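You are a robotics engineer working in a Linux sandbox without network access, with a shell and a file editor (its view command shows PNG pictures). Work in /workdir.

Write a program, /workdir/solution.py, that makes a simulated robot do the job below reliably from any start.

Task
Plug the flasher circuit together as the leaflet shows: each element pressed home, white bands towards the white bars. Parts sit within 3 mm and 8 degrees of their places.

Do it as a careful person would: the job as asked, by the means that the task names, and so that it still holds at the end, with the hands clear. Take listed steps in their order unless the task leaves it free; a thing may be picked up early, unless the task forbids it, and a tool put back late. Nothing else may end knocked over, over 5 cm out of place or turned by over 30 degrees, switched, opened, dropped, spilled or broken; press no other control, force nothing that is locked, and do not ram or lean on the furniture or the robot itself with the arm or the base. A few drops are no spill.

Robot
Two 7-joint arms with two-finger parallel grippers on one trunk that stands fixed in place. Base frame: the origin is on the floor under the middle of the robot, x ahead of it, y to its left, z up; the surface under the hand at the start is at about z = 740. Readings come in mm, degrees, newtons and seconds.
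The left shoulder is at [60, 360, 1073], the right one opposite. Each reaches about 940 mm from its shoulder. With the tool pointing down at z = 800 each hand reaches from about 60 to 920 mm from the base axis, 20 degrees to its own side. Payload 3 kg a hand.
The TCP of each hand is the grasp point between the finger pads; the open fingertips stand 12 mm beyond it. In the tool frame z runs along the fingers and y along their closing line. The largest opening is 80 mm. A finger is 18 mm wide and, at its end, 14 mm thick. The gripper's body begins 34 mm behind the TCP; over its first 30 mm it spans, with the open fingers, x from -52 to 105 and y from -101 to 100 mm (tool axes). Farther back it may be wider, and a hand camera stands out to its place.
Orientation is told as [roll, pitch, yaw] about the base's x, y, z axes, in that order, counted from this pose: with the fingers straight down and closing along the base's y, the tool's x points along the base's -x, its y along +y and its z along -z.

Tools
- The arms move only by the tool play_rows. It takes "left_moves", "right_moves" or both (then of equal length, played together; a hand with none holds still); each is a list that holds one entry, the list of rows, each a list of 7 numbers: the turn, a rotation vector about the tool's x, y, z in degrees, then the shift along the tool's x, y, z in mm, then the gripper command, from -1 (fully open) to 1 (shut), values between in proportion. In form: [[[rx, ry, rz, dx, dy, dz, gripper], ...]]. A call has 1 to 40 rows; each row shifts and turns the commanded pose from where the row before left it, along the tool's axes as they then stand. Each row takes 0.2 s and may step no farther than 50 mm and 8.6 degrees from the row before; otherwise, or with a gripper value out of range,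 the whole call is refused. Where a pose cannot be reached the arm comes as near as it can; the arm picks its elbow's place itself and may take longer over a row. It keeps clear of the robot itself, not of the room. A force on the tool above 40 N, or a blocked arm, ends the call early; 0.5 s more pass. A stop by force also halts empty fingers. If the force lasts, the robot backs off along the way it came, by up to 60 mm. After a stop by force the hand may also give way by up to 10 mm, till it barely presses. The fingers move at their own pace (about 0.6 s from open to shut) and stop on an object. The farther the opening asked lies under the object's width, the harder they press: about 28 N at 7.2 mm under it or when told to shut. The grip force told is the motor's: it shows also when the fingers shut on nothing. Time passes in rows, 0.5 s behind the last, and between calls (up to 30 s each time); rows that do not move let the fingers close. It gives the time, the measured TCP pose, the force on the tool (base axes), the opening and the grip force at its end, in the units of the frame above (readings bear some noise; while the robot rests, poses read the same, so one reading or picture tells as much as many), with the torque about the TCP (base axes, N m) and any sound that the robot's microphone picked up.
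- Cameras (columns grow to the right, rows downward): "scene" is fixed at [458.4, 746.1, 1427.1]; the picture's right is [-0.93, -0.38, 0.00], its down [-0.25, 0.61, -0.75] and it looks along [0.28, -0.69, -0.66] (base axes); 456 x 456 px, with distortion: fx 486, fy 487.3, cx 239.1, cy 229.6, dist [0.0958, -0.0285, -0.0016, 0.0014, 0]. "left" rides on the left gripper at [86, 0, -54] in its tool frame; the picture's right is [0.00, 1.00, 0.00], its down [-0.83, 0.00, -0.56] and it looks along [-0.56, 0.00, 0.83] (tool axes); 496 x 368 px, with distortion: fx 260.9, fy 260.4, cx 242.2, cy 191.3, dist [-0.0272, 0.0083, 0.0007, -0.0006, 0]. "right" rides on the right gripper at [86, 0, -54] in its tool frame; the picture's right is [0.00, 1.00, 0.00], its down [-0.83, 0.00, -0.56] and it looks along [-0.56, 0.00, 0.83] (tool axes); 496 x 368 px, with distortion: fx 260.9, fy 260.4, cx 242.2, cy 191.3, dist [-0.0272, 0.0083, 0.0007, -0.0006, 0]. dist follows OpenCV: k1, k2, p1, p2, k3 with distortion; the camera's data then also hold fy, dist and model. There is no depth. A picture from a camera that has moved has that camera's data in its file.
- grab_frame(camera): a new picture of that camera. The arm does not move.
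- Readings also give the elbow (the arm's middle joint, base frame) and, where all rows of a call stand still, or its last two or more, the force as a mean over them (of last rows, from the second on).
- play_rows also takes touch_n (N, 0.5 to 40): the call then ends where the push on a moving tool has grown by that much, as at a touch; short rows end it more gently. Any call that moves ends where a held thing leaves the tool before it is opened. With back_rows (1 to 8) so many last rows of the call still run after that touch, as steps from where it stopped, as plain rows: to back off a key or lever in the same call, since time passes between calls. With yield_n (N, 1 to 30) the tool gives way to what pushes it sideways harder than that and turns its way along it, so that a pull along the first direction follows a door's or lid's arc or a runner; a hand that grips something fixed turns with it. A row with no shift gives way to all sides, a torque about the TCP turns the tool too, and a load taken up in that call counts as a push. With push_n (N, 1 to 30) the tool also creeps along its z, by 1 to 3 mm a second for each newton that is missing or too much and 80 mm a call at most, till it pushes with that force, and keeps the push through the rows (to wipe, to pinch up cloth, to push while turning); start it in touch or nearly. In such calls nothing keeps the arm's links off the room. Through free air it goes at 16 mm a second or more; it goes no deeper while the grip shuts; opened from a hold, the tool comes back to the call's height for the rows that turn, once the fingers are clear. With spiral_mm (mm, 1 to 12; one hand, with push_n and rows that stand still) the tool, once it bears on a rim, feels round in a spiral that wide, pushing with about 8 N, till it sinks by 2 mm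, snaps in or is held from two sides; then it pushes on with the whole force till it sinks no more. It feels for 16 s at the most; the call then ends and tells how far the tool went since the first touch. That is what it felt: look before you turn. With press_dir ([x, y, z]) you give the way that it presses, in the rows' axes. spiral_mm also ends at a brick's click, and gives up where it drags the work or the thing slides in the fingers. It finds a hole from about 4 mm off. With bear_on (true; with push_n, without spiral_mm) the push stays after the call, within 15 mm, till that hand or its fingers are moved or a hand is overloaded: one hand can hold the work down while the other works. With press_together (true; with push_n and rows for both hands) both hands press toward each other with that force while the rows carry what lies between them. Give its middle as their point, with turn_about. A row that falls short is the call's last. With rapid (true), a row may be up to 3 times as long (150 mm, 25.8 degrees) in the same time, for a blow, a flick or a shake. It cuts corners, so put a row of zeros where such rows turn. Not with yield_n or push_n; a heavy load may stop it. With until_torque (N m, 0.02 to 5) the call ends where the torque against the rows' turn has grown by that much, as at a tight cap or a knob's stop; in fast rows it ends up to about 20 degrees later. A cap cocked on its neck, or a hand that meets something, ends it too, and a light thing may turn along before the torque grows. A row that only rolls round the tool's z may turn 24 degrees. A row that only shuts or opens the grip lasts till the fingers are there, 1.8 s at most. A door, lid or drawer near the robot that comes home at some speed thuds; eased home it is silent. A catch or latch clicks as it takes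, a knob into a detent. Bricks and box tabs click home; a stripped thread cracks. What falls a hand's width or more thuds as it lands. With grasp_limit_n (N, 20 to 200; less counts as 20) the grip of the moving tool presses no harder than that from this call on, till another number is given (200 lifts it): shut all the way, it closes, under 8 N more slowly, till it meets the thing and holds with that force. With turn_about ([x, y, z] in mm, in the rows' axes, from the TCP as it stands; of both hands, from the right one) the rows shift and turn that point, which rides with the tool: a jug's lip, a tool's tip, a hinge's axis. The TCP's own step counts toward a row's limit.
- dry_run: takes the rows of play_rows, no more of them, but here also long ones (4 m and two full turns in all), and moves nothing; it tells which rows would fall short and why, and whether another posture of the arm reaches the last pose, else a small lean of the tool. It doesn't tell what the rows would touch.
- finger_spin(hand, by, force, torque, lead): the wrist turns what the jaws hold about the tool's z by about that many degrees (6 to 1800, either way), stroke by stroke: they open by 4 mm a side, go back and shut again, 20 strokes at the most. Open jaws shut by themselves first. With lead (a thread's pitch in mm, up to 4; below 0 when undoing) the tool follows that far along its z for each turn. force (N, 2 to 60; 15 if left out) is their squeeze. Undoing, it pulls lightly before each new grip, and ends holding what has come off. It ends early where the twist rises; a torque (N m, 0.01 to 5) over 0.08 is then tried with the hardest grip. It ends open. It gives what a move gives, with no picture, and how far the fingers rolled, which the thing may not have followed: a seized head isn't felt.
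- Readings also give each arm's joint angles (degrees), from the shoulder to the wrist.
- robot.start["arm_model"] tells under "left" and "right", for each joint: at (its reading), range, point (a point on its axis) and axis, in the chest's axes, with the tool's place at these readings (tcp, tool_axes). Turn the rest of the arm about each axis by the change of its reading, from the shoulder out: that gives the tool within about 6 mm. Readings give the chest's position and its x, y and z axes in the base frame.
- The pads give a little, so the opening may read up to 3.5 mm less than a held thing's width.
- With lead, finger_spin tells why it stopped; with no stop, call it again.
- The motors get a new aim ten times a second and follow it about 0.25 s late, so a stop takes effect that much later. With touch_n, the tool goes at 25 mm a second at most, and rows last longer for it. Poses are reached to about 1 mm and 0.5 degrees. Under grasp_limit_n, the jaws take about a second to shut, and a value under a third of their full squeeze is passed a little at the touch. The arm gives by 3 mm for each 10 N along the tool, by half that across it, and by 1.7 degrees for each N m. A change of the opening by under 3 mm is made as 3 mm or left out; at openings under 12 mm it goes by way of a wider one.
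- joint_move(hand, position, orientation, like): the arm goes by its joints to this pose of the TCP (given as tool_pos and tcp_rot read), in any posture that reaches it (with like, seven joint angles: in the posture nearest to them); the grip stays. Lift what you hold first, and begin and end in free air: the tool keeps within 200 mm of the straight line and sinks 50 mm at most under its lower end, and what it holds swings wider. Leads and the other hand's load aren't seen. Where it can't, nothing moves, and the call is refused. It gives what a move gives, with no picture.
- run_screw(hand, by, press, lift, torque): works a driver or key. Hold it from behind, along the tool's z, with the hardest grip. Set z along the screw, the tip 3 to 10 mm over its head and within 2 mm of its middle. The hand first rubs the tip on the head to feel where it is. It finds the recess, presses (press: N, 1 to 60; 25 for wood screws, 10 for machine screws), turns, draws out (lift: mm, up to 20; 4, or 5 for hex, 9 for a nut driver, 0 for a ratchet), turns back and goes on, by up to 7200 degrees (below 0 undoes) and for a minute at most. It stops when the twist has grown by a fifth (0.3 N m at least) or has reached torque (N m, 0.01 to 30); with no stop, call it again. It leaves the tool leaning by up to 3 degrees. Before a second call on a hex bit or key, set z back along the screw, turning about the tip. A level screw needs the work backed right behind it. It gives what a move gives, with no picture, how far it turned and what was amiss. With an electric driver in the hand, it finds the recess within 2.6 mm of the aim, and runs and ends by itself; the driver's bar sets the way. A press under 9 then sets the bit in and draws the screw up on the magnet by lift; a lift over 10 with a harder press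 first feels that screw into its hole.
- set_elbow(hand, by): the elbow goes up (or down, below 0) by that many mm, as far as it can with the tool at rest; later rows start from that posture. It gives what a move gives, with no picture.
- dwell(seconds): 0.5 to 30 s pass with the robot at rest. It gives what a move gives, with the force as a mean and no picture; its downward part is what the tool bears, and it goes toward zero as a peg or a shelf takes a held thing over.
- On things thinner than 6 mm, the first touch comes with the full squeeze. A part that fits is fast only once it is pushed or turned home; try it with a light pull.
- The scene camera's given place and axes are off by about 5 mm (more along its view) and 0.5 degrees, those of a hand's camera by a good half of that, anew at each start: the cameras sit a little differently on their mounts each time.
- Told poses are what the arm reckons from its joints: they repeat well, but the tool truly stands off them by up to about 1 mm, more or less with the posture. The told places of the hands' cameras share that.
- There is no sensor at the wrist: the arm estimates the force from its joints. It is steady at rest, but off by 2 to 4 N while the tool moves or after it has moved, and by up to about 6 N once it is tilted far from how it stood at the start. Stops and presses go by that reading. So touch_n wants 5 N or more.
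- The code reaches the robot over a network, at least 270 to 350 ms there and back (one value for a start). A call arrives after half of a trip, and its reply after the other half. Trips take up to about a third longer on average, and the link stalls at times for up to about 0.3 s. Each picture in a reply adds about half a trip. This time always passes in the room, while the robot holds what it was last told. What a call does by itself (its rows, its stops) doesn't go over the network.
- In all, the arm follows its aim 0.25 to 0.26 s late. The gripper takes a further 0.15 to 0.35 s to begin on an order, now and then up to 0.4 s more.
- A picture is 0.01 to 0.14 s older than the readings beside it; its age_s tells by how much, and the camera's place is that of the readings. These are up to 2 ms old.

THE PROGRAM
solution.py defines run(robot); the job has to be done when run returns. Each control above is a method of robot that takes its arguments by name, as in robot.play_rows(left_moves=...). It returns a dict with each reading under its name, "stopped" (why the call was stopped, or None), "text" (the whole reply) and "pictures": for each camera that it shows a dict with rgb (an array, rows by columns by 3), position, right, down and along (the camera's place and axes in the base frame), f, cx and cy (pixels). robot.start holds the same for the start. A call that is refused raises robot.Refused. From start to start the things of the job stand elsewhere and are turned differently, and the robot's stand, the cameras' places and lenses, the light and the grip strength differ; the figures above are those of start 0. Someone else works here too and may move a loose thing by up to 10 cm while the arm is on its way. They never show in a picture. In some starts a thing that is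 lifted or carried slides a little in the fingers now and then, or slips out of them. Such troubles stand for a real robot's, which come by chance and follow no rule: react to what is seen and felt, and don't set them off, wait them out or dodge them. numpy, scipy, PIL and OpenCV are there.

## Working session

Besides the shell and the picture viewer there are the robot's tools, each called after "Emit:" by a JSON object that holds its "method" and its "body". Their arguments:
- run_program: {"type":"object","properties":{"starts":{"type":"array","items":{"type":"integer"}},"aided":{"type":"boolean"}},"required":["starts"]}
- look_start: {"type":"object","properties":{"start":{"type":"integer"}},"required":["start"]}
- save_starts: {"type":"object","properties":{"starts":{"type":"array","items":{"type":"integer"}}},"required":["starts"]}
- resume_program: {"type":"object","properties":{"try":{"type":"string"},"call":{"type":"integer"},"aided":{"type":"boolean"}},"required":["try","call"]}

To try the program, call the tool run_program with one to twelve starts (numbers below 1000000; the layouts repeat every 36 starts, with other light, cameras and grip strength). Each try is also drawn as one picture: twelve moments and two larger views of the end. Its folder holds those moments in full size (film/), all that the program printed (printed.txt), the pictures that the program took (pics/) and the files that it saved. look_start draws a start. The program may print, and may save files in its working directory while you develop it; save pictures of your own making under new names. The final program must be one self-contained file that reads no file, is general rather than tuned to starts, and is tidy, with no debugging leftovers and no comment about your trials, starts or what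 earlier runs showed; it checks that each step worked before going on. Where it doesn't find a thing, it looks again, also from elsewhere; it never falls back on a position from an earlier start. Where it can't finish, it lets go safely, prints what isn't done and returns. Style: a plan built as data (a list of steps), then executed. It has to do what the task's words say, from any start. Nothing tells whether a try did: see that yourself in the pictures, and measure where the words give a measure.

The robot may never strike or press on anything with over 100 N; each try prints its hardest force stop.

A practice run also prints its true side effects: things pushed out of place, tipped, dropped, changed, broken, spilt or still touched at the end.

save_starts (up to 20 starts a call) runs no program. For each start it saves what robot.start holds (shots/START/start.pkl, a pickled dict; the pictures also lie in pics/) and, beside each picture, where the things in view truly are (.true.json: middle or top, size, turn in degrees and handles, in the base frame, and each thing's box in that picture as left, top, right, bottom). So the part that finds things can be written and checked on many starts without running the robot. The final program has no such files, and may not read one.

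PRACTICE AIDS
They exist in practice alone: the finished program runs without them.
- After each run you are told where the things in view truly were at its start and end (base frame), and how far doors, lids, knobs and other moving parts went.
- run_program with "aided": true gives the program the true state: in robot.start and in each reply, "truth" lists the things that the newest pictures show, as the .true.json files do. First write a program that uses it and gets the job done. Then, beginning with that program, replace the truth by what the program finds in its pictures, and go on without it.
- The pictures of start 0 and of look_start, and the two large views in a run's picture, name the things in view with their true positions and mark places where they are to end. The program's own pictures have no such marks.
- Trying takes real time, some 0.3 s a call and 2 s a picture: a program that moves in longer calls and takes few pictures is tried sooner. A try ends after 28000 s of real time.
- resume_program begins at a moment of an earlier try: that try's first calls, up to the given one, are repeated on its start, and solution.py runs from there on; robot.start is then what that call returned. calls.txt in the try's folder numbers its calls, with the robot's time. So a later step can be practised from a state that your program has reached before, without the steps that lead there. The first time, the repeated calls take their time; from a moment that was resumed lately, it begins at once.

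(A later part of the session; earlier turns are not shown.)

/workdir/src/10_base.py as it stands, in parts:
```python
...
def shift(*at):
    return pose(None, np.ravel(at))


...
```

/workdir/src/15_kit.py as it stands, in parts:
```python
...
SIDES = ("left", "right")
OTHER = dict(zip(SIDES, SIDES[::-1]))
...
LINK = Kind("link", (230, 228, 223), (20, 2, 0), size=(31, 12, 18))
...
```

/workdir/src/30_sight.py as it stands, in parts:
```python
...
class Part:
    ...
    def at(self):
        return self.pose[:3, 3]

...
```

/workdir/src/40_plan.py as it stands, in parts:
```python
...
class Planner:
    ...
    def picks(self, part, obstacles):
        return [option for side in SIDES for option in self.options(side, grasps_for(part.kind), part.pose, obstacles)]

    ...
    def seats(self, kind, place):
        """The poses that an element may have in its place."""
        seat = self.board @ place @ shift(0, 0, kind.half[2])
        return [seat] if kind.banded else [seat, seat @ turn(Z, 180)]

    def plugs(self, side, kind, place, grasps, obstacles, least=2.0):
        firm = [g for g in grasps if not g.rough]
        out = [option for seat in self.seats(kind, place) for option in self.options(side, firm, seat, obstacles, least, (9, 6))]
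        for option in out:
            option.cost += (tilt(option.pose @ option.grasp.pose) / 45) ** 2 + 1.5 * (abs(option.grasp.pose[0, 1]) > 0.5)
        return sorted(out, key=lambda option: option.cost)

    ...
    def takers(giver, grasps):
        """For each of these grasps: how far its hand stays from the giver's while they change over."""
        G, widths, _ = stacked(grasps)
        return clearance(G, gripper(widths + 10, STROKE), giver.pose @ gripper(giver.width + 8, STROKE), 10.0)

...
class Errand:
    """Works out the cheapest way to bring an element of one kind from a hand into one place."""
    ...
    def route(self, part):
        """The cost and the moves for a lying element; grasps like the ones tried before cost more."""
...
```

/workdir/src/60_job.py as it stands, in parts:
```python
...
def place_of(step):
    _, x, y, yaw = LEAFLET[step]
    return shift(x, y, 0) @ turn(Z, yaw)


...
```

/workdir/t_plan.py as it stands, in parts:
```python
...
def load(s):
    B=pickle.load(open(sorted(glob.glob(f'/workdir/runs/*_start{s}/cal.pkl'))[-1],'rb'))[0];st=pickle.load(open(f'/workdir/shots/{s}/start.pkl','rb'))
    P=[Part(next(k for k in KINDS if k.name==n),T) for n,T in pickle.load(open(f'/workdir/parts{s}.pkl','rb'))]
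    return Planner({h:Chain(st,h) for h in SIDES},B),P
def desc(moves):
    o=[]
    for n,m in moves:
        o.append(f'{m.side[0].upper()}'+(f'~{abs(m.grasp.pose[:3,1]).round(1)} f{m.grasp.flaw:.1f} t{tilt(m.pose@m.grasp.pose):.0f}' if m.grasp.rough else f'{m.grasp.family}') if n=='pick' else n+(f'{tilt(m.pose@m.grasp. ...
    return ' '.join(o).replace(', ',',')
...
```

```bash
cd /workdir; export OMP_NUM_THREADS=1; cat > t.py <<'E'
from t_plan import *
pl,P=load(15);L=[p for p in P if p.kind is LINK]
L.sort(key=lambda p:p.at[0]);print([p.at for p in L])
for a,b in ((0,1),(1,0)):
  pl,P=load(15);L=[p for p in P if p.kind is LINK];L.sort(key=lambda p:p.at[0])
  L[a].pose=pl.seats(LINK,place_of(0))[0];p=L[b]
  er=Errand(pl,LINK,place_of(1),[o for o in P if o is not p]);print({h:[(round(o.cost,1),o.grasp.family) for o in er.plugs[h][:5]] for h in SIDES})
  cost,moves=er.route(p);print(cost,desc(moves),er.spot)
  if moves[-1][0]=='lay':
    p.pose=shift(0,0,-.8)@moves[-1][1].pose;print(p.pose)
    for o in pl.picks(p,er.obstacles): print(o.side,o.grasp.family,round(o.cost,1),pl.takers(o.grasp,[x.grasp for x in er.plugs[OTHER[o.side]]]).max().round(1))
E
python t.py
```

```text
[array([456.87,  33.77, 745.3 ]), array([824.23, 156.84, 750.4 ])]
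{'left': [(np.float64(0.1), (1, 0, -1)), (np.float64(0.1), (1, 0, 1)), (np.float64(0.4), (1, 15, -1)), (np.float64(0.4), (1, 345, 1)), (np.float64(0.4), (1, 345, -1))], 'right': [(np.float64(0.1), (1, 0, 1)), (np.float64(0.1), (1, 0, -1)), (np.float64(0.4), (1, 15, 1)), (np.float64(0.4), (1, 345, -1)), (np.float64(0.4), (1, 345, -1))]}
10.673718570442194 L~[0. 0. 1.] f2.3 t0 lay [440.    80.   739.95]
[[  0.05  -0.    -1.   440.  ]
 [ -0.96  -0.29  -0.05  80.  ]
 [ -0.29   0.96  -0.02 750.31]
 [  0.     0.     0.     1.  ]]
{'left': [(np.float64(0.1), (1, 0, -1)), (np.float64(0.1), (1, 0, 1)), (np.float64(0.4), (1, 15, -1)), (np.float64(0.4), (1, 345, 1)), (np.float64(0.4), (1, 345, -1))], 'right': [(np.float64(0.1), (1, 0, 1)), (np.float64(0.1), (1, 0, -1)), (np.float64(0.4), (1, 15, 1)), (np.float64(0.4), (1, 345, -1)), (np.float64(0.4), (1, 345, -1))]}
3.5886780698938825 R(0,105,-1) pass plug0 [440.    80.   739.95]
```

Emit:
{"method": "run_program", "body": {"starts": [0,15,31]}}

```text
start 0: the program ran to its end; ended at 5804 s after 2710 calls; force stops 1, the hardest at 40 N; side effects: none; picture: runs/014_start0/film.png
truly, at the start (base frame, mm): supply block middle [854.0, 390.0, 760.0], turned -45.0 degrees; fuse element middle [837.0, -61.0, 755.0], turned -11.0 degrees; key element middle [533.0, 59.0, 752.0], turned 9.0 degrees; diode element middle [738.0, -227.0, 755.0], turned -3.0 degrees; small resistor element middle [578.0, 382.0, 755.0], turned -71.0 degrees; small resistor element middle [744.0, -125.0, 765.0], turned -90.0 degrees; large resistor element middle [834.0, 177.0, 755.0], turned 30.0 degrees; large resistor element middle [647.0, -246.0, 755.0], turned -32.0 degrees; green lamp element middle [676.0,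 275.0, 768.0], turned -90.0 degrees; capacitor element middle [729.0, 385.0, 755.0], turned 73.0 degrees; capacitor element middle [818.0, -125.0, 767.0], turned 0.0 degrees; transistor element middle [790.0, -169.0, 755.0], turned 148.0 degrees; transistor element middle [837.0, 232.0, 755.0], turned -110.0 degrees; link plug middle [858.0, 112.0, 752.0], turned -49.0 degrees; link plug middle [595.0, -93.0, 752.0], turned 173.0 degrees; orange club t-shirt middle [700.0, -420.0, 779.0], its own corners (two of the hem, then the upper outer ends) [[724.0, -461.0, 745.0], [687.0, -422.0, 745.0], [727.0, -310.0, 745.0], [732.0, -389.0, 745.0]], the middle of its top edge [719.0, -398.0, 811.0], 16% lying open
truly, at the end (base frame, mm): supply block middle [682.0, 185.0, 771.0], turned -84.0 degrees; fuse element middle [821.0, -114.0, 757.0], turned 5.0 degrees; key element middle [520.0, 54.0, 749.0], turned 2.0 degrees; diode element middle [464.0, -121.0, 749.0], turned 88.0 degrees; small resistor element middle [732.0, -102.0, 782.0], turned -85.0 degrees; small resistor element middle [720.0, 38.0, 782.0], turned -85.0 degrees; large resistor element middle [724.0, -9.0, 782.0], turned 95.0 degrees; large resistor element middle [728.0, -55.0, 782.0], turned 94.0 degrees; red lamp element middle [675.0, 34.0, 787.0], turned -85.0 degrees; green lamp element middle [438.0, 3.0, 749.0], turned -179.0 degrees; capacitor element middle [660.0, -73.0, 788.0], turned -85.0 degrees; capacitor element middle [654.0, -3.0, 788.0], turned -85.0 degrees; transistor element middle [619.0, 29.0, 789.0], turned -85.0 degrees; transistor element middle [631.0, -110.0, 789.0], turned -85.0 degrees; link plug middle [601.0, -43.0, 787.0], turned 95.0 degrees; link plug middle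 [758.0, -29.0, 778.0], turned 95.0 degrees
.03 0.26 [ 1.7 -0.6  0.2  0.3 -0.8 -0.2]
  plug 1.9 t=5103.3
  in hand: 0.65 0.22 [ 6.8 -0.5 -4.8 -0.2 -1.7  0. ]
  plug: rings 0 [ 0. -0. -0.] from [ 0.2 -0.3 19.6] to [ 2.4  2.1 11.3] None 5129.1 None
  in hand: 1.07 0.22 [ -1.1   0.4   4.7   0.2 -16.    0.1]
  plug: rings 0 [ 0.  0. -0.] from [-1.9 -0.7 20.6] to [ 3.   1.3 13.2] None 5152.1 None
  in hand: 1.22 0.22 [  0.1  -0.    3.9   0.1 -15.3   0.4]
  plug: rings 0 [0. 0. 0.] from [-3.1 -3.  20.3] to [ 0.6  9.4 12.4] None 5174.0 None
  TROUBLE the diode does not go home
  laid: 0.26 -0.74 [-13.  -22.6   0.2  -0.5   0.3   8.4]
  examined the diode: 1.32 0.45 [-13. -25. -13.  91.   0.   1.]
diode at [-266. -182.  -21.]: right (0, 240, 1) ['pick', 'pass', 'plug'] t=5289.4 w=12954
  before the pick: 1.40 0.14 [ 0.9 -0.5  1.9  0.1 -0.7  0.5]
  TROUBLE the fingers did not get round the diode
  examined the diode: 1.20 0.28 [ 0.  1. -1. -1.  0.  0.]
diode at [-266. -183.  -21.]: right (0, 225, -1) ['pick', 'pass', 'plug'] t=5408.6 w=13103
  before the pick: 1.38 0.52 [ 0.1 -0.4 -0.1  0.3 -0.3  0.8]
  pass 2.1 t=5425.2
  in hand: 1.13 0.54 [ 0.2 -0.5  0.5  1.1  2.7  0.4]
  plug 0.1 t=5447.5
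  in hand: 0.72 0.16 [ 0.8 -0.   0.6 -0.3 -1.9 -0.4]
  plug: rings 0 [0. 0. 0.] from [ 0.1  0.6 23.5] to [-0.2  0.7 20.5] None 5474.0 None
  in hand: 0.75 0.33 [-0.4  0.1  2.5 -0.2  9.3 -0.1]
  plug: rings 0 [0. 0. 0.] from [-1.1  1.4 23.5] to [-2.3  5.1 22. ] None 5497.0 None
  in hand: 0.86 0.36 [-0.2 -0.1  0.7 -0.1  3.5 -0.1]
  plug: rings 0 [0. 0. 0.] from [-0.9 -0.3 21.7] to [ 2.  -4.9 19.3] None 5519.1 None
  TROUBLE the diode does not go home
  laid: 0.48 -0.41 [ -0.2 -22.7  -0.1  -0.3   0.3   4.5]
  examined the diode: 1.17 0.48 [ -3. -27. -13.  89.  -3.   2.]
diode at [-213. -198.  -21.]: right (0, 255, 1) ['pick', 'pass', 'plug'] t=5633.2 w=13456
  before the pick: 1.37 0.47 [ 0.3 -0.6 -0.1  0.3  2.8 -0.5]
  pass 2.7 t=5651.3
  the right arm refused a move: it found no way there; nothing moved
  the right arm refused a move: it found no way there; nothing moved
  TROUBLE no clear way for the right arm
  laid: 1.42 0.38 [-0.9 -0.4  1.1 -0.  -2.6  0.4]
diode at [-241. -194.  -21.]: right (0, 255, -1) ['pick', 'pass', 'plug'] t=5754.4 w=13603
  before the pick: 1.31 0.62 [-0.2 -0.3 -1.4 -0.5  1.  -0.2]
  pass 4.5 t=5772.2
  in hand: 1.35 0.39 [ 1.3 -0.2 -0.1 -0.2 -2.8 -0.2]
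  lay 7.0 t=5783.9
  laid: 1.25 0.69 [-0.6 -0.2  1.2 -0.7 -3.1  0.2]
Not done: the diode could not be plugged in
12 seated 13663.752707958221

start 15: the program ran to its end; ended at 1342 s after 676 calls; force stops 0; side effects: fl npn1 is still touched; picture: runs/014_start15/film.png
truly, at the start (base frame, mm): supply block middle [864.0, 256.0, 756.0], turned 26.0 degrees; fuse element middle [632.0, -239.0, 755.0], turned 73.0 degrees; key element middle [517.0, -38.0, 755.0], turned -107.0 degrees; diode element middle [758.0, -380.0, 755.0], turned -15.0 degrees; small resistor element middle [506.0, 216.0, 755.0], turned -173.0 degrees; small resistor element middle [782.0, -135.0, 755.0], turned 178.0 degrees; large resistor element middle [785.0, 44.0, 755.0], turned -163.0 degrees; large resistor element middle [662.0, -358.0, 765.0], turned 35.0 degrees; red lamp element middle [513.0, -251.0, 755.0], turned 124.0 degrees; green lamp element middle [634.0, 117.0, 768.0], turned -19.0 degrees; capacitor element middle [610.0, 233.0, 755.0], turned 132.0 degrees; capacitor element middle [794.0, -212.0, 755.0], turned 11.0 degrees; transistor element middle [823.0, -376.0, 755.0], turned 0.0 degrees; transistor element middle [745.0, 94.0, 755.0], turned -4.0 degrees; link plug middle [825.0, 163.0, 751.0], turned 2.0 degrees; link plug middle [451.0, 31.0, 746.0], turned 113.0 degrees
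truly, at the end (base frame, mm): supply block middle [864.0, 256.0, 756.0], turned 26.0 degrees; fuse element middle [632.0, -239.0, 755.0], turned 84.0 degrees; key element middle [517.0, -38.0, 755.0], turned -107.0 degrees; diode element middle [758.0, -380.0, 755.0], turned -15.0 degrees; small resistor element middle [698.0, -190.0, 775.0], turned -89.0 degrees; small resistor element middle [698.0, -50.0, 775.0], turned -90.0 degrees; large resistor element middle [698.0, -143.0, 775.0], turned -90.0 degrees; large resistor element middle [698.0, -97.0, 775.0], turned -89.0 degrees; red lamp element middle [513.0, -251.0, 755.0], turned 125.0 degrees; green lamp element middle [634.0, 117.0, 768.0], turned -19.0 degrees; capacitor element middle [628.0, -85.0, 777.0], turned 90.0 degrees; capacitor element middle [628.0, -155.0, 777.0], turned 90.0 degrees; transistor element middle [458.0, -6.0, 859.0], turned -16.0 degrees; transistor element middle [745.0, 94.0, 755.0], turned -7.0 degrees; link plug middle [572.0, -120.0, 773.0], turned 90.0 degrees; link plug middle [730.0, -120.0, 773.0], turned -90.0 degrees
ow the measured one
  seated: 0.75 -0.77 [-0.8  0.4  0.3  3.7  0.4  0.6]
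capacitor at [-38. 310. -15.]: left (5,) ['pick', 'lay'] t=1016.8 w=4481
  before the pick: 1.23 0.35 [ 0.4 -0.2  0.  -0.1 -0.8 -0.2]
  lay 7.4 t=1035.6
  laid: 1.25 0.15 [ 0.6 -0.2 -1.7  0.5  1.2 -0.1]
capacitor at [-212.  156.  -21.]: right (0, 240, 1) ['pick', 'pass', 'plug'] t=1044.4 w=4588
  before the pick: 1.19 0.24 [-1.7 -0.3 -0.7 -0.2 -8.2 -1.2]
  pass 2.1 t=1064.1
  the right arm refused a move: it found no way there; nothing moved
  the right arm refused a move: it found no way there; nothing moved
  TROUBLE no clear way for the right arm
  laid: 1.24 0.24 [-0.9 -0.5  1.4 -0.3  0.4  0.1]
capacitor at [-209.  154.  -21.]: right (0, 225, -1) ['pick', 'pass', 'plug'] t=1076.5 w=4739
  before the pick: 1.14 0.16 [ 0.8 -0.3  0.3 -0.2  1.4  0. ]
  pass 2.1 t=1093.2
  the right arm refused a move: it found no way there; nothing moved
  in hand: 1.01 0.39 [-1.4  0.3  0.8 -0.2  2.3  0. ]
  plug 0.1 t=1118.7
  in hand: 0.66 0.14 [ 3.4  0.1 -2.9  0.5 -2.4 -0.6]
  plug: rings 8 [ 0.3 -0.  -0. ] from [-0.  -0.1 16. ] to [-0.4 -3.7 -2.5] snap 1133.8 stopped in row 3 (left hand): it sank and bears again, or is held from two sides; the commanded pose is now the measured one
  seated: 0.67 -0.84 [ 0.7  0.7 -0.1  2.2 -1.8 -0.1]
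capacitor at [ 144. -139.  -15.]: right (7,) ['pick', 'lay'] t=1136.7 w=5043
  before the pick: 1.31 0.72 [ 0.2  0.1  0.2 -0.5 -0.   0.1]
  lay 7.7 t=1154.2
  TROUBLE the capacitor is not in the fingers
capacitor at [ 120. -140.  -14.]: right (0, 105, -1) ['pick', 'pass', 'plug'] t=1241.6 w=5498
  before the pick: 1.16 0.20 [-0.1  0.4  0.2 -0.3 -0.7  0.2]
  pass 2.7 t=1257.8
  in hand: 0.70 0.49 [ 0.8  0.4  0.5  0.7 -5.4 -0.3]
  plug 0.3 t=1286.2
  in hand: 0.77 -0.05 [ 1.6  0.1 -4.   0.1 -2.9 -0.2]
  plug: rings 6 [0.5 0.  0. ] from [-0.  -0.2 15.8] to [-0.1 -1.9 -1. ] snap 1302.1 stopped in row 3 (left hand): it sank and bears again, or is held from two sides; the commanded pose is now the measured one
  seated: 0.67 -0.92 [ 0.4  0.7 -0.2  1.6 -1.5 -0.8]
transistor at [ 175. -300.  -17.]: right (0, 105, -1) ['pick', 'pass', 'plug'] t=1304.9 w=5846
  before the pick: 0.92 0.07 [-1.3  0.   1.2 -0.5  6.4  2.7]
  pass 4.6 t=1322.8
  in hand: 0.20 -0.03 [ 1.5 -0.5 -0.4  0.1 -9.7 -0.5]
  plug 2.1 t=1342.3
  TROUBLE no clear way for the left arm
  TROUBLE no place to lay it down
  TROUBLE no place to lay it down
Not done: no place to lay it down
8 seated 6029.093488454819

start 31: the program ran to its end; ended at 1545 s after 718 calls; force stops 0; side effects: none; picture: runs/014_start31/film.png
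truly, at the start (base frame, mm): supply block middle [846.0, 306.0, 758.0], turned -143.0 degrees; fuse element middle [745.0, -132.0, 766.0], turned 127.0 degrees; key element middle [564.0, 297.0, 755.0], turned 3.0 degrees; diode element middle [795.0, -253.0, 755.0], turned -21.0 degrees; small resistor element middle [604.0, 384.0, 755.0], turned -81.0 degrees; small resistor element middle [844.0, 4.0, 755.0], turned -142.0 degrees; large resistor element middle [843.0, 213.0, 755.0], turned 149.0 degrees; large resistor element middle [729.0, -253.0, 755.0], turned -48.0 degrees; red lamp element middle [585.0, -235.0, 755.0], turned 31.0 degrees; green lamp element middle [711.0, 240.0, 755.0], turned -122.0 degrees; capacitor element middle [724.0, 383.0, 755.0], turned 18.0 degrees; capacitor element middle [805.0, -96.0, 755.0], turned -99.0 degrees; transistor element middle [835.0, -189.0, 767.0], turned 177.0 degrees; transistor element middle [788.0, 246.0, 755.0], turned -94.0 degrees; link plug middle [692.0, 319.0, 752.0], turned 170.0 degrees; link plug middle [577.0, -99.0, 752.0], turned -75.0 degrees
truly, at the end (base frame, mm): supply block middle [686.0, 187.0, 774.0], turned -90.0 degrees; fuse element middle [748.0, 188.0, 775.0], turned -90.0 degrees; key element middle [778.0, 146.0, 776.0], turned -89.0 degrees; diode element middle [622.0, 145.0, 775.0], turned -89.0 degrees; small resistor element middle [748.0, 101.0, 775.0], turned 90.0 degrees; small resistor element middle [749.0, -39.0, 775.0], turned -90.0 degrees; large resistor element middle [749.0, 54.0, 775.0], turned 89.0 degrees; large resistor element middle [749.0, 8.0, 775.0], turned 90.0 degrees; red lamp element middle [702.0, 101.0, 778.0], turned -90.0 degrees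; green lamp element middle [703.0, -39.0, 778.0], turned -90.0 degrees; capacitor element middle [679.0, 65.0, 777.0], turned -90.0 degrees; capacitor element middle [679.0, -5.0, 777.0], turned -90.0 degrees; transistor element middle [646.0, 100.0, 776.0], turned -90.0 degrees; transistor element middle [647.0, -40.0, 776.0], turned -90.0 degrees; link plug middle [781.0, 31.0, 773.0], turned 90.0 degrees; link plug middle [623.0, 30.0, 773.0], turned 90.0 degrees
1.]: right (0, 135, 1) ['pick', 'pass', 'plug'] t=1268.9 w=6111
  before the pick: 0.68 0.26 [-0.5 -0.2  0.4  0.2 -0.1 -0.2]
  pass 2.1 t=1282.4
  in hand: 0.45 0.27 [ 0.6 -0.1 -0.4 -0.  -3.   0.2]
  plug 0.1 t=1303.4
  in hand: 0.45 0.12 [-0.3 -0.  -0.2  0.1  3.3  0.1]
  plug: rings 2 [-0.3 -0.7  0.2] from [-0.1 -0.6 15.5] to [-0.5 -0.   0.8] snap 1322.8 stopped in row 3 (left hand): it sank and bears again, or is held from two sides; the commanded pose is now the measured one
  seated: 0.84 -0.74 [-0.1  1.2  0.8  3.1  1.8 -0.2]
supply at [149. 234.  -7.]: left (0, 75, -1) ['pick', 'lay'] t=1325.5 w=6440
  before the pick: 0.38 -0.19 [-4.7  7.7  8.2 -0.7  1.6 -1.4]
  TROUBLE the supply does not lie as expected
  examined the supply: 1.30 0.60 [ -4.  18.  14. -41. -53.  22.]
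supply at [165. 251. -10.]: left (0,) ['pick', 'lay'] t=1348.6 w=6547
  before the pick: 1.14 0.42 [ 0.6  0.6 -0.2  0.1  0.9 -0.8]
  lay 7.2 t=1361.1
  laid: 1.18 0.41 [ 0.3  0.5  0.2 -0.1 -0.2 -0.3]
supply at [-240.  -75.  -17.]: right (0, 120, -1) ['pick', 'pass', 'plug'] t=1371.1 w=6663
  before the pick: 1.48 0.20 [ 0.4  0.3  2.5 -0.4  0.3 -0.1]
  pass 2.3 t=1389.5
  the right arm refused a move: it found no way there; nothing moved
  in hand: 1.02 0.25 [-0.5 -0.   0.8  0.8 -0.4 -0.2]
  plug 0.1 t=1416.7
  in hand: 0.96 0.33 [ 0.1  0.2 -4.4  0.3 -2.6  0.1]
  plug: rings 1 [-0.1 -0.7  0.1] from [-0.   0.2 15.2] to [ 0.4 -0.   0.8] snap 1438.9 stopped in row 3 (left hand): it sank and bears again, or is held from two sides; the commanded pose is now the measured one
  seated: 0.80 -0.26 [-0.9  0.1 -0.8 -1.4 -2.1 -0.5]
diode at [  93. -332.  -15.]: right (0, 105, 1) ['pick', 'pass', 'plug'] t=1441.5 w=7100
  before the pick: 1.25 0.55 [-0.1  0.3 -1.1  0.9  1.9  0.1]
  pass 4.5 t=1461.4
  in hand: 1.05 0.12 [ 2.3  0.1 -0.3 -0.6 -6.   0.2]
  lay 7.0 t=1470.7
  laid: 1.35 0.75 [-0.5 -0.   0.1 -0.4  0.3 -0.3]
diode at [-240.  -76.  -21.]: right (0, 120, -1) ['pick', 'pass', 'plug'] t=1484.2 w=7202
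  before the pick: 1.39 0.25 [-0.   0.4  0.6  0.4  0.6 -0.3]
  pass 2.1 t=1499.8
  in hand: 0.96 0.24 [ 1.6  0.  -0.7  0.3 -0.2  0.2]
  plug 0.1 t=1519.8
  in hand: 0.89 0.14 [ 0.3 -0.2 -1.4 -0.5 -2.6  0. ]
  plug: rings 2 [-0.3 -0.4  0.2] from [ 0.5  0.1 15. ] to [-0.1 -0.4  0.2] snap 1539.3 stopped in row 3 (left hand): it sank and bears again, or is held from two sides; the commanded pose is now the measured one
  seated: 1.04 -0.41 [ 2.6  0.2  2.8  2.7 -5.6  0.8]
16 seated 7423.622493982315
```

```bash
cd /workdir; for s in 0 15 31; do echo "== $s"; grep -o 't=[0-9.]* w=[0-9]*' runs/014_start$s/printed.txt | tr -d 'tw=' | awk 'NR>1{printf "%d:%.1f ", $2, ($2-w)/($1-t)} NR==1{printf "first t=%d w=%d; ",$1,$2} {t=$1;w=$2}'; echo; done; head -30 runs/014_start0/printed.txt | cut -c1-200
```

```text
== 0
first t=116 w=503; 842:5.1 951:4.2 1537:3.9 1648:3.7 1940:5.2 2102:5.3 2418:5.2 2536:4.0 2840:4.7 2950:4.0 3264:4.5 3416:5.3 3610:4.6 3930:5.1 4020:3.8 4165:4.6 4480:5.1 4617:4.5 4762:4.4 5241:5.9 5555:5.7 6227:4.8 6962:4.5 7295:2.6 7841:4.4 8312:2.1 8864:4.1 9104:1.9 9233:1.0 9700:1.1 9876:1.2 9994:1.1 10129:1.1 10258:1.1 10389:1.1 10516:1.1 10661:1.1 10792:1.1 10928:1.1 11053:1.1 11469:1.7 11900:1.7 12037:1.2 12149:1.6 12278:1.1 12316:1.2 12449:1.1 12590:1.1 12954:1.6 13103:1.2 13456:1.6 13603:1.2 
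== 15
first t=135 w=601; 1276:3.9 1684:4.1 2184:4.1 2447:4.4 2910:4.0 3199:4.7 3498:5.3 3786:5.3 3972:4.8 4165:4.8 4481:5.1 4588:3.9 4739:4.7 5043:5.0 5498:4.3 5846:5.5 
== 31
first t=86 w=402; 608:3.8 791:4.2 1063:5.0 1218:3.8 1379:4.3 1648:5.1 1962:5.4 2115:4.5 2438:5.2 2709:4.8 2832:3.9 3087:4.5 3326:4.6 3451:5.4 3733:5.3 3930:5.2 4290:5.4 4394:4.3 4688:5.3 4819:4.5 5128:5.4 5234:4.8 5578:5.6 5681:4.3 5846:4.4 6111:5.0 6440:5.8 6547:4.6 6663:5.2 7100:6.2 7202:2.4 
  examined the capacitor: 1.08 0.13 [  -1.    0.    0.   -2.    3. -179.]
link at [-104. -162.  -18.]: right (0, 105, -1) ['pick', 'pass', 'plug'] t=116.8 w=503
  before the pick: 0.88 0.97 [-0.3  0.5  0.8 -0.1 -1.2  0.9]
  pass 3.0 t=142.2
  in hand: 0.46 0.53 [ 0.1  0.6  1.5  0.5 -3.2 -0.3]
  plug 0.4 t=167.6
  in hand: 0.66 0.04 [ 1.3 -0.  -0.   0.4 -1.4 -0.4]
  plug: rings 18 [0.  0.1 0. ] from [-0.1 -0.1 16.1] to [ 0.  -1.7 -0.6] snap 180.7 stopped in row 3 (left hand): it sank and bears again, or is held from two sides; the commanded pose is now the meas
  seated: 0.65 -1.01 [ 1.4 -0.3 -1.1 -3.  -2.8 -0.7]
link at [152.  33. -18.]: left (4,) ['pick', 'lay'] t=183.4 w=842
  before the pick: 1.26 0.76 [ 0.5 -0.3 -0.2  0.5 -0.4  0.4]
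  lay 8.0 t=197.1
  laid: 1.08 0.91 [-1.   0.1 -0.1 -0.1 -1.7 -0.2]
link at [-260. -116.  -24.]: left (0, 255, 1) ['pick', 'pass', 'plug'] t=209.5 w=951
  before the pick: 0.64 0.97 [ 0.1 -0.3 -0.6  0.8  0.4  0. ]
  pass 2.7 t=222.0
  the left arm refused a move: it found no way there; nothing moved
  the left arm refused a move: it found no way there; nothing moved
  TROUBLE no clear way for the left arm
  laid: 0.54 0.95 [ 0.7 -0.1  0.4  0.6  0.6  0.6]
  examined the link: 0.39 0.68 [-0. -0.  1.  0.  1.  0.]
  examined the link: 0.40 0.76 [ 0.  0. -0.  0.  0. -0.]
link at [-260. -116.  -24.]: right (0, 255, 1) ['pick', 'pass', 'plug'] t=358.2 w=1537
  before the pick: 0.26 0.95 [-0.5 -0.1  1.4  0.3  0.3  0.3]
  TROUBLE the link does not lie as expected
  examined the link: 0.43 0.52 [-1.  0.  1.  1. -0. -0.]
link at [-261. -115.  -24.]: right (0, 255, 1) ['pick', 'pass', 'plug'] t=387.9 w=1648
  before the pick: 0.38 0.88 [ 0.6  0.2 -0.1  0.4 -0.5 -0.3]
  pass 2.7 t=403.6
  in hand: 0.45 0.51 [ 0.6  0.   0.8 -0.  -3.4 -0.5]
```

```bash
cd /workdir; sed 's/stopped in row 3.*//; s/  */ /g' runs/014_start31/printed.txt | cut -c1-150 | head -135
```

```text
link at [ -7. 250. -18.]: left (0, 90, 1) ['pick', 'lay'] t=86.2 w=402
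 before the pick: 1.06 0.55 [0.1 0.3 0.2 0.2 0.3 0.5]
 lay 7.1 t=131.4
 laid: 0.91 1.02 [-1.4 0.5 0.1 -0.3 -0.2 -0.2]
link at [-240. -74. -25.]: right (0, 105, -1) ['pick', 'pass', 'plug'] t=140.7 w=608
 before the pick: 0.68 0.95 [0. 0.3 0.7 0.1 1. 0.4]
 pass 3.0 t=159.1
 the right arm refused a move: it found no way there; nothing moved
 the right arm refused a move: it found no way there; nothing moved
 TROUBLE no clear way for the right arm
 laid: 0.38 0.80 [-0. 0.4 -0.9 -0.5 -0.4 0.4]
 examined the link: 0.55 0.58 [ 1. 1. -1. -0. 0. 0.]
link at [-239. -74. -25.]: right (0, 105, -1) ['pick', 'pass', 'plug'] t=184.6 w=791
 before the pick: 0.50 0.96 [-0.6 0. -0.1 0.4 0.3 -0.1]
 pass 3.0 t=202.3
 in hand: 0.39 0.51 [ 0.9 -0.1 0.9 -0. -2. 0.4]
 plug 0.4 t=223.9
 in hand: 0.65 0.37 [ 0.2 -0. 1.2 0.2 1.1 0.1]
 plug: rings 20 [-0.1 0.2 -0.1] from [-0.2 -0. 16. ] to [-0.6 0.1 0.7] snap 236.4 
 seated: 0.64 -1.10 [ 1.2 -0.8 -2. -0.7 -2.3 0.3]
link at [-130. -175. -18.]: right (7,) ['pick', 'lay'] t=239.5 w=1063
 before the pick: 1.16 0.80 [-0.2 -0.5 -0.7 0.7 -0.6 0.5]
 lay 7.8 t=257.0
 laid: 0.57 1.09 [ 0.6 -0.5 0.7 -0.6 -3.2 0.7]
 examined the link: 0.55 0.91 [ 1. -0. 0. -0. -2. -0.]
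link at [-240. -74. -24.]: right (0, 255, 1) ['pick', 'pass', 'plug'] t=280.0 w=1218
 before the pick: 0.72 0.97 [ 0.2 -0.4 0.9 0.5 0.5 0.1]
 pass 2.7 t=291.4
 the right arm refused a move: it found no way there; nothing moved
 the right arm refused a move: it found no way there; nothing moved
 TROUBLE no clear way for the right arm
 laid: 0.33 0.88 [-0.8 -0.1 -0.9 0.7 0.9 -0.1]
 examined the link: 0.51 0.51 [-1. -1. 0. 0. -0. -0.]
link at [-241. -74. -25.]: left (0, 255, 1) ['pick', 'pass', 'plug'] t=317.7 w=1379
 before the pick: 0.57 0.93 [-0.1 0.1 0.1 0.6 0. -0.3]
 pass 2.6 t=335.1
 in hand: 0.46 0.52 [ 0.1 0. 1.5 -0.1 -3.2 0.1]
 plug 0.1 t=356.7
 in hand: 0.44 0.24 [ 2.5 0.1 -1. 0.1 -1.6 0.2]
 plug: rings 19 [ 0.5 -0.3 -0.1] from [-0. -0.4 15.7] to [-0.3 2.2 -1.8] snap 367.9 
 seated: 0.43 -1.31 [ 1.9 0.1 -1.9 -1.9 -0.2 -1. ]
yellow resistor at [-97. 313. -15.]: left (0, 225, -1) ['pick', 'pass', 'plug'] t=370.8 w=1648
 before the pick: 1.23 0.43 [ 0. -0.2 0.1 -0.8 0. 0.7]
 pass 2.5 t=387.1
 in hand: 1.15 0.82 [-0.4 0.1 -0.7 -0.1 3.7 -0.7]
 plug 0.5 t=411.9
 in hand: 0.74 0.09 [ 1.6 -0.1 -2.1 -0.3 0.1 0. ]
 plug: rings 12 [ 0.4 -0.3 -0.1] from [ 0. 0.3 16. ] to [ 2.8 -0.2 -1. ] snap 426.5 
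 seated: 0.92 -0.85 [-0.7 -0. 0. -3.5 -0.2 -0.9]
yellow resistor at [147. -68. -15.]: right (3,) ['pick', 'lay'] t=429.4 w=1962
 before the pick: 1.27 0.99 [ 0.2 0.1 -0.3 -0.8 0.5 -0.7]
 lay 7.5 t=448.7
 laid: 1.36 1.00 [-0. 0.3 -0.7 -0.6 0.1 -0.3]
yellow resistor at [-239. -75. -21.]: left (0, 120, -1) ['pick', 'pass', 'plug'] t=463.6 w=2115
 before the pick: 1.45 0.80 [-0.2 0.1 0.4 -0.1 -1. 0.6]
 pass 2.1 t=479.7
 in hand: 0.96 0.31 [ 1.5 -0.1 -0.1 -0.1 3.7 0.1]
 plug 0.1 t=501.1
 the right arm refused a move: it found no way there; nothing moved
 in hand: 0.73 -0.04 [ 1.5 0.1 -1.1 -0.2 -2.6 0.1]
 plug: rings 10 [ 0.3 -0.2 -0. ] from [-0. 0. 16.] to [-0.1 -0.3 0.3] snap 523.3 
 seated: 0.98 -0.83 [-0.7 -0.3 0. -2.4 0.7 -0.6]
orange resistor at [147. 136. -15.]: left (0, 105, -1) ['pick', 'pass', 'plug'] t=526.2 w=2438
 before the pick: 1.20 0.24 [ 0.3 0.2 -0.2 -0.1 -0.3 -0.1]
 pass 4.5 t=542.7
 in hand: 0.95 0.47 [ 0.6 0.2 0.2 0.2 -3.3 -0.2]
 plug 2.0 t=564.3
 in hand: 0.76 0.01 [ 2.7 -0.3 -2.9 -0.3 -3.6 0.2]
 plug: rings 7 [ 0.6 -0. -0.3] from [-0.5 0.1 16. ] to [ 0.1 -0.4 -2.1] snap 579.0 
 seated: 0.52 -1.74 [-0.5 -0.7 -3.6 -3.3 2.4 -0.7]
orange resistor at [ 27. -332. -15.]: right (1,) ['pick', 'lay'] t=582.1 w=2709
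 before the pick: 1.19 0.71 [-0.2 0.1 0.1 0.3 0.3 0.2]
 lay 7.4 t=596.4
 TROUBLE the right arm was stopped on its way: stopped (right hand): the held thing left the tool; the commanded pose is now the measured one
orange resistor at [-243. -68. -21.]: right (0, 240, 1) ['pick', 'pass', 'plug'] t=613.9 w=2832
 before the pick: 1.20 0.81 [ 0.5 -0.4 0.9 -0. 0.4 0.2]
 pass 2.1 t=630.5
 in hand: 0.67 0.24 [ 1.1 -0.2 -0.1 0. -0.2 -0.1]
 plug 0.1 t=652.7
 in hand: 0.84 0.25 [ 0.9 0.1 -0.4 0.4 1.8 0.1]
 plug: rings 13 [ 0.2 -0.1 -0.3] from [-0.2 -0.6 15.6] to [-0.9 0.2 0.5] snap 667.8 
 seated: 0.85 -1.06 [-1.8 0.7 -1.9 3. 2.5 -1. ]
capacitor at [ 25. 306. -15.]: left (0, 105, -1) ['pick', 'pass', 'plug'] t=670.7 w=3087
 before the pick: 1.32 0.24 [ 0.8 0. -0.5 0.8 -0.3 0.1]
 pass 2.6 t=684.7
 in hand: 0.92 0.58 [ 0.5 0. -2.1 -0.2 -3.9 0.2]
 plug 0.1 t=707.5
 in hand: 0.55 0.08 [ 4.5 0. -3.5 -0.2 -4. 0. ]
 plug: rings 13 [ 0.5 -0.1 -0.1] from [ 0.2 0.3 16.2] to [-0.2 3. -3.2] snap 719.9 
 seated: 0.43 -1.15 [ 1.5 0.7 -2.1 4.4 -0.3 1.1]
capacitor at [ 103. -171. -15.]: right (2,) ['pick', 'lay'] t=722.8 w=3326
 before the pick: 1.17 0.69 [-0.4 0.1 -0.4 -0.1 0.9 0.5]
 lay 8.0 t=736.4
 laid: 1.23 0.50 [ 1. 0.7 -0.5 -0.1 0.6 0.4]
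capacitor at [-240. -74. -22.]: right (0, 105, -1) ['pick', 'pass', 'plug'] t=745.9 w=3451
 before the pick: 1.34 0.24 [-0.7 0.3 0.8 0.6 -1.1 -0.5]
 pass 2.7 t=761.5
 in hand: 0.76 0.59 [-2.5 -0.1 -0.4 -0.1 -5.6 0.2]
 plug 0.1 t=784.4
 in hand: 0.86 0.07 [ 0.1 0.2 0.4 -0. -2.2 -0.4]
 plug: rings 6 [ 0.5 -0.1 -0.1] from [-0.2 -0.6 15.2] to [-0.4 -0.1 0.5] snap 796.1 
 seated: 0.71 -0.75 [ 0.7 1. 0.4 3.6 0.1 -0.1]
transistor at [ 136. -264. -0.]: right (1, 0, -1) ['pick', 'plug'] t=798.8 w=3733
 before the pick: 1.00 0.52 [-0.2 -0.8 0.1 -0.3 -0.5 7.3]
 plug 0.1 t=816.2
 in hand: 0.73 0.24 [ 0.9 0.2 -1.6 0.1 2.6 -0.3]
 plug: rings 9 [-0.7 -0.3 0.1] from [ 0.2 -0.1 15.7] to [-2. 0.3 -1. ] snap 834.1 
 seated: 0.49 -0.75 [ 1.2 -0.3 -0.2 -4.8 -5.6 -0.4]
transistor at [ 87. 175. -15.]: left (0, 105, -1) ['pick', 'pass', 'plug'] t=837.0 w=3930
 before the pick: 0.98 0.39 [-3.1 0.2 1.6 -1.4 0.3 -0.2]
 pass 2.7 t=854.7
 the left arm refused a move: it found no way there; nothing moved
 in hand: 0.59 0.31 [-0.5 -0.7 1.2 -0.6 -3.7 -0.1]
 plug 0.1 t=883.3
 in hand: 0.56 0.06 [ 2.8 0.2 1. 0.4 -2.5 0. ]
 plug: rings 4 [-1. -0.7 -0.7] from [ 0.4 -0. 15.4] to [ 1.1 -0.6 -1.5] snap 900.8 
 seated: 0.64 -0.79 [ 0.8 0.8 -0.7 3.6 1.5 3. ]
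red lamp at [-114. -308. -15.]: right (6,) ['pick', 'lay'] t=903.7 w=4290
 before the pick: 1.38 0.44 [ 0.5 0.3 3.7 0.1 -1.1 0.9]
 lay 7.8 t=917.8
 laid: 1.32 0.51 [ 2. 0.3 -0.5 1.1 0.4 0.9]
red lamp at [-240. -73. -21.]: right (0, 105, -1) ['pick', 'pass', 'plug'] t=927.8 w=4394
 before the pick: 1.47 0.45 [-0.1 0.1 -0.2 -0.1 0.4 -0.5]
 pass 2.7 t=941.4
 in hand: 0.88 0.29 [ 1.5 0.1 0.3 -0. -1.5 0.8]
 plug 0.1 t=964.1
 in hand: 0.95 0.34 [ 1.7 -0. -1.3 -0.4 -1.7 -0. ]
 plug: rings 9 [-0.7 -0.6 0.3] from [ 0.4 -0.1 15.3] to [-1.4 0. 0.2] snap 980.5 
 seated: 1.08 -0.44 [-0.8 0.8 0.6 2.4 0.2 -0.9]
green lamp at [ 10. 163. -15.]: left (1,) ['pick', 'lay'] t=983.3 w=4688
 before the pick: 1.39 0.64 [ 1.9 0.4 -0.1 0.3 -0.5 -0.4]
 lay 7.4 t=1001.7
 laid: 1.49 0.72 [ 2.7 0.8 -1.3 0.4 3. 0.2]
green lamp at [-239. -72. -22.]: left (0, 105, -1) ['pick', 'pass', 'plug'] t=1012.3 w=4819
 before the pick: 1.51 0.45 [ 0.2 0.1 1.1 0.1 -0.7 0.4]
```

```bash
cd /workdir; sed 's/stopped in row 3 ([a-z]* hand)://; s/; the commanded.*//; s/  */ /g; s/it sank and bears again, or is held from two sides/sank/' runs/014_start0/printed.txt | grep -v 'before the pick\|laid:\|^ pass\|^ plug [0-9]\|^ lay' | cut -c1-170 | sed -n '20,135p'
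```

```text
 plug: rings 16 [ 0.1 -0.1 -0.2] from [-0.2 -0.2 16.3] to [ 0.1 -1.5 -1.2] snap 441.0 sank
 seated: 0.61 -1.16 [-1.3 0.9 -1.2 2.7 2.1 -0.7]
yellow resistor at [ 44. -200. -1.]: right (1, 30, -1) ['pick', 'plug'] t=444.0 w=1940
 in hand: 0.86 0.13 [ 0.7 0. 0.7 -0.1 -0.9 0.3]
 plug: rings 12 [ 0.3 0. -0.1] from [-0.2 -0.2 15.7] to [ 1.7 0.2 -0.1] snap 471.7 sank
 seated: 0.59 -0.84 [-1.2 0.5 -0.9 2.1 0.1 -2.9]
yellow resistor at [-123. 311. -15.]: left (0, 135, 1) ['pick', 'pass', 'plug'] t=474.6 w=2102
 in hand: 1.23 0.76 [-0.6 0.2 0. 0.2 3.6 -0.4]
 in hand: 0.92 0.31 [ 1.3 0. -0.8 -0.3 -1.4 0. ]
 plug: rings 15 [ 1.3 -0.5 -0.4] from [-0.3 0.1 16.2] to [-1.2 -0.6 -1.7] snap 531.9 sank
 seated: 0.97 -1.04 [-1.1 -0.4 0. -3. 0.3 0.6]
orange resistor at [130. 100. -15.]: left (0, 270, -1) ['pick', 'lay'] t=535.1 w=2418
orange resistor at [-260. -115. -22.]: right (0, 240, 1) ['pick', 'pass', 'plug'] t=564.4 w=2536
 in hand: 0.65 0.28 [-0.7 -0. 1.7 -0.3 -2. -0.2]
 in hand: 0.54 0.06 [ 2.9 -0.1 -3.3 -0.2 -1.9 0.2]
 plug: rings 13 [ 0.1 0.1 -0.1] from [ 0.2 0.3 15.8] to [ 2.3 -0.2 -1.6] snap 626.7 sank
 seated: 0.78 -0.91 [-0.6 -0.6 0.5 -3.3 0.5 -0.9]
orange resistor at [ -57. -319. -14.]: right (3,) ['pick', 'lay'] t=629.7 w=2840
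orange resistor at [-260. -116. -21.]: left (0, 120, -1) ['pick', 'pass', 'plug'] t=657.5 w=2950
 the left arm refused a move: it found no way there; nothing moved
 in hand: 0.81 0.26 [ 2.3 -0. -0.7 -0.3 3.4 -0.1]
 the right arm refused a move: it found no way there; nothing moved
 in hand: 0.83 0.16 [ 2. 0.2 -2.9 -0.1 0.9 0.1]
 plug: rings 13 [ 0.7 0.4 -0.2] from [-0.1 -0.1 15.4] to [-1.5 0.8 -1.2] snap 723.5 sank
 seated: 0.89 -0.91 [-0.1 0.5 1.2 3.7 0.5 0.1]
capacitor at [ 118. -199. -0.]: right (1, 0, 1) ['pick', 'plug'] t=726.6 w=3264
 in hand: 0.61 0.03 [ 5.4 0.1 -4.6 -0.2 -2.8 -0.2]
 plug: rings 13 [ 0.6 -0.3 -0.4] from [-0.3 -0.2 15.5] to [ 0.2 5.8 -4.8] snap 752.3 sank
 seated: 0.44 -1.06 [ 2.4 0.7 -2.2 3.8 -1.4 0.7]
capacitor at [ 31. 309. -15.]: left (5,) ['pick', 'lay'] t=755.4 w=3416
 examined the capacitor: 1.18 0.42 [ 0. 1. 1. 0. 1. -0.]
capacitor at [-259. -115. -22.]: left (0, 120, -1) ['pick', 'pass', 'plug'] t=797.6 w=3610
 the left arm refused a move: it found no way there; nothing moved
 in hand: 0.77 0.08 [ 5.6 0. -2.8 0.1 3. -0.7]
 in hand: 0.57 0.17 [ 4.7 0.3 -7.3 -0.3 -1.4 0.5]
 plug: rings 9 [ 0.7 -0.6 -0.1] from [-0.2 0. 16.2] to [ 0.1 4.4 -3.7] snap 857.3 sank
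 seated: 0.50 -1.25 [ 1.2 -0.1 -1.4 -2.8 1. -2. ]
transistor at [ 93. -245. -15.]: right (2,) ['pick', 'lay'] t=860.4 w=3930
transistor at [-260. -115. -21.]: left (0, 120, -1) ['pick', 'pass', 'plug'] t=883.9 w=4020
 the left arm refused a move: it found no way there; nothing moved
 the left arm refused a move: it found no way there; nothing moved
 TROUBLE no clear way for the left arm
transistor at [-261. -113. -22.]: right (0, 135, 1) ['pick', 'pass', 'plug'] t=915.4 w=4165
 in hand: 0.81 0.55 [-1.1 0.1 0.8 0. 2.7 0. ]
 in hand: 0.60 0.06 [ 2.8 0. -0.3 0.3 -2.2 0.2]
 plug: rings 9 [ 0.1 -0.1 -0.2] from [ 0.3 -0.3 15.9] to [ 2. -0.1 -1. ] snap 974.2 sank
 seated: 0.54 -1.08 [ 1.2 0.6 -2.8 3.6 0.5 1.5]
transistor at [137. 160. -15.]: left (7,) ['pick', 'lay'] t=976.9 w=4480
transistor at [-259. -115. -21.]: left (0, 120, -1) ['pick', 'pass', 'plug'] t=1007.4 w=4617
 the left arm refused a move: it found no way there; nothing moved
 the left arm refused a move: it found no way there; nothing moved
 TROUBLE no clear way for the left arm
transistor at [-261. -114. -22.]: right (0, 135, 1) ['pick', 'pass', 'plug'] t=1040.2 w=4762
 in hand: 0.82 0.54 [-1.4 0.1 1. 0.2 2.7 -0.1]
 in hand: 0.50 -0.33 [ 6.7 0. -4.2 -0.1 -6.2 -0.3]
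 plug: rings 4 [0.6 0. 0. ] from [-0.3 -0.1 15.2] to [-3.7 1.2 7.3] None 1105.6 None
 in hand: 0.48 0.02 [-2.3 -0. 4. -0. -1.2 0.1]
 plug: rings 4 [ 0.2 0. -0.2] from [-0.5 3.4 12.1] to [ 3.3 -0.2 -2.6] snap 1118.3 sank
 seated: 0.60 -0.78 [ 0.5 0.8 -1.7 3.9 0. 2.7]
red lamp at [-201. -250. -20.]: right (0, 120, -1) ['pick', 'pass', 'plug'] t=1121.2 w=5241
 in hand: 0.91 0.26 [ 1.3 0.1 -0.1 0.4 -3.7 -0.2]
 in hand: 0.81 0.04 [ 1.5 0.2 0.2 0.4 -0.6 -0.5]
 plug: rings 7 [ 0.4 0.1 -0.1] from [-0.2 -0.3 15.2] to [ 1.6 -0.2 -1.1] snap 1173.7 sank
 seated: 1.11 -0.49 [-0.7 0.4 -0.3 4.1 1.3 1.4]
green lamp at [-25. 200. -1.]: left (1, 0, 1) ['pick', 'pass', 'pass', 'plug'] t=1176.6 w=5555
 TROUBLE the left arm was stopped on its way: stopped (left hand): the held thing left the tool
 examined the green lamp: 1.35 0.20 [ 1. 0. -0. 179. 2. -1.]
 examined the diode: 0.67 0.34 [ 1. -2. -1. -1. -0. 0.]
green lamp at [-77. 131. 12.]: left (0, 135, 1) ['pick', 'pass', 'plug'] t=1315.6 w=6227
 TROUBLE the green lamp does not lie as expected
 examined the green lamp: 1.36 0.14 [-1. 0. -0. -0. -0. 0.]
 examined the fuse: 0.67 0.08 [ -15. 11. -3. 1. -52. -170.]
 examined the fuse: 0.71 0.22 [ -8. 3. -0. 2. 76. 162.]
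 examined the diode: 0.63 0.33 [ 0. -1. -1. -0. -2. 1.]
green lamp at [-77. 131. 11.]: left (0, 105, -1) ['pick', 'pass', 'plug'] t=1478.1 w=6962
 the left arm refused a move: it found no way there; nothing moved
 the left arm refused a move: it found no way there; nothing moved
 TROUBLE no clear way for the left arm
 examined the green lamp: 1.24 0.35 [ 3. -0. 35. -0. -5. -0.]
green lamp at [-275. -72. -21.]: right (0, 120, -1) ['pick', 'pass', 'plug'] t=1606.0 w=7295
 TROUBLE the fingers did not get round the green lamp
 examined the green lamp: 1.36 0.56 [ 0. -1. -1. 1. 1. -2.]
green lamp at [-276. -72. -21.]: right (0, 135, 1) ['pick', 'pass', 'plug'] t=1728.8 w=7841
 in hand: 1.26 0.55 [-1. -0. 0.8 0.3 4.2 -0.5]
 in hand: 0.68 0.07 [ 3.9 -0. -2.1 0.5 -4.7 -0.2]
 plug: rings 0 [0. 0. 0.] from [-0.1 -0.1 22.7] to [ 0.9 -0.6 22.6] None 1794.2 None
 in hand: 0.69 0.03 [ 1.3 0.1 -0.7 -0.2 -0.4 0.1]
 plug: rings 0 [-0. 0. -0.] from [-1.4 1.2 20.3] to [-1.8 10.8 18.1] None 1814.2 None
 in hand: 0.75 0.05 [-1.5 0. 2.8 -0.4 -1.9 -0.2]
 plug: rings 0 [0. 0. 0.] from [ 1.7 2.8 20.1] to [-10.5 7.1 20.2] None 1832.2 None
 TROUBLE the green lamp does not go home
 examined the green lamp: 1.31 0.46 [ -3. -24. -13. 89. -1. 2.]
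green lamp at [-264. -72. -21.]: right (0, 240, 1) ['pick', 'pass', 'plug'] t=1950.9 w=8312
 TROUBLE the fingers did not get round the green lamp
 examined the green lamp: 1.33 0.54 [ 0. 1. -2. 1. -1. 0.]
 examined the fuse: 0.77 0.20 [-19. 11. -4. 155. -39. -7.]
green lamp at [-264. -72. -21.]: right (0, 225, -1) ['pick', 'pass', 'plug'] t=2085.9 w=8864
 TROUBLE the fingers did not get round the green lamp
 examined the green lamp: 1.32 0.53 [-0. 0. 1. -0. -1. -1.]
green lamp at [-264. -72. -21.]: right (0, 240, 1) ['pick', 'pass', 'plug'] t=2212.8 w=9104
 TROUBLE the fingers did not get round the green lamp
 examined the green lamp: 1.36 0.56 [-0. 0. -1. -1. -2. -1.]
green lamp at [-264. -72. -21.]: left (0, 225, -1) ['pick', 'pass', 'plug'] t=2335.9 w=9233
 TROUBLE the fingers did not get round the green lamp
 examined the green lamp: 1.33 0.52 [-0. -0. -0. -1. 0. -0.]
Not done: the green lamp could not be plugged in
Not done: no key is to be seen
fuse at [-186. 138. -9.]: right (0, 240, 1) ['pick', 'pass', 'plug'] t=2763.1 w=9700
 TROUBLE the fuse does not lie as expected
 examined the fuse: 0.77 0.53 [ -25. 0. -3. -127. 3. 2.]
 examined the fuse: 0.72 0.16 [ 11. 4. 13. 72. -16. 103.]
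 examined the fuse: 0.73 0.35 [ 10. 3. -3. -5. 58. -166.]
fuse at [-179. 79. -10.]: left (1, 0, -1) ['pick', 'pass', 'pass', 'plug'] t=2915.9 w=9876
 TROUBLE the fuse does not lie as expected
 examined the fuse: 0.72 0.38 [ 3. -1. 1. 12. -3. -2.]
fuse at [-178. 82. -9.]: left (1, 0, 1) ['pick', 'plug'] t=3024.3 w=9994
```

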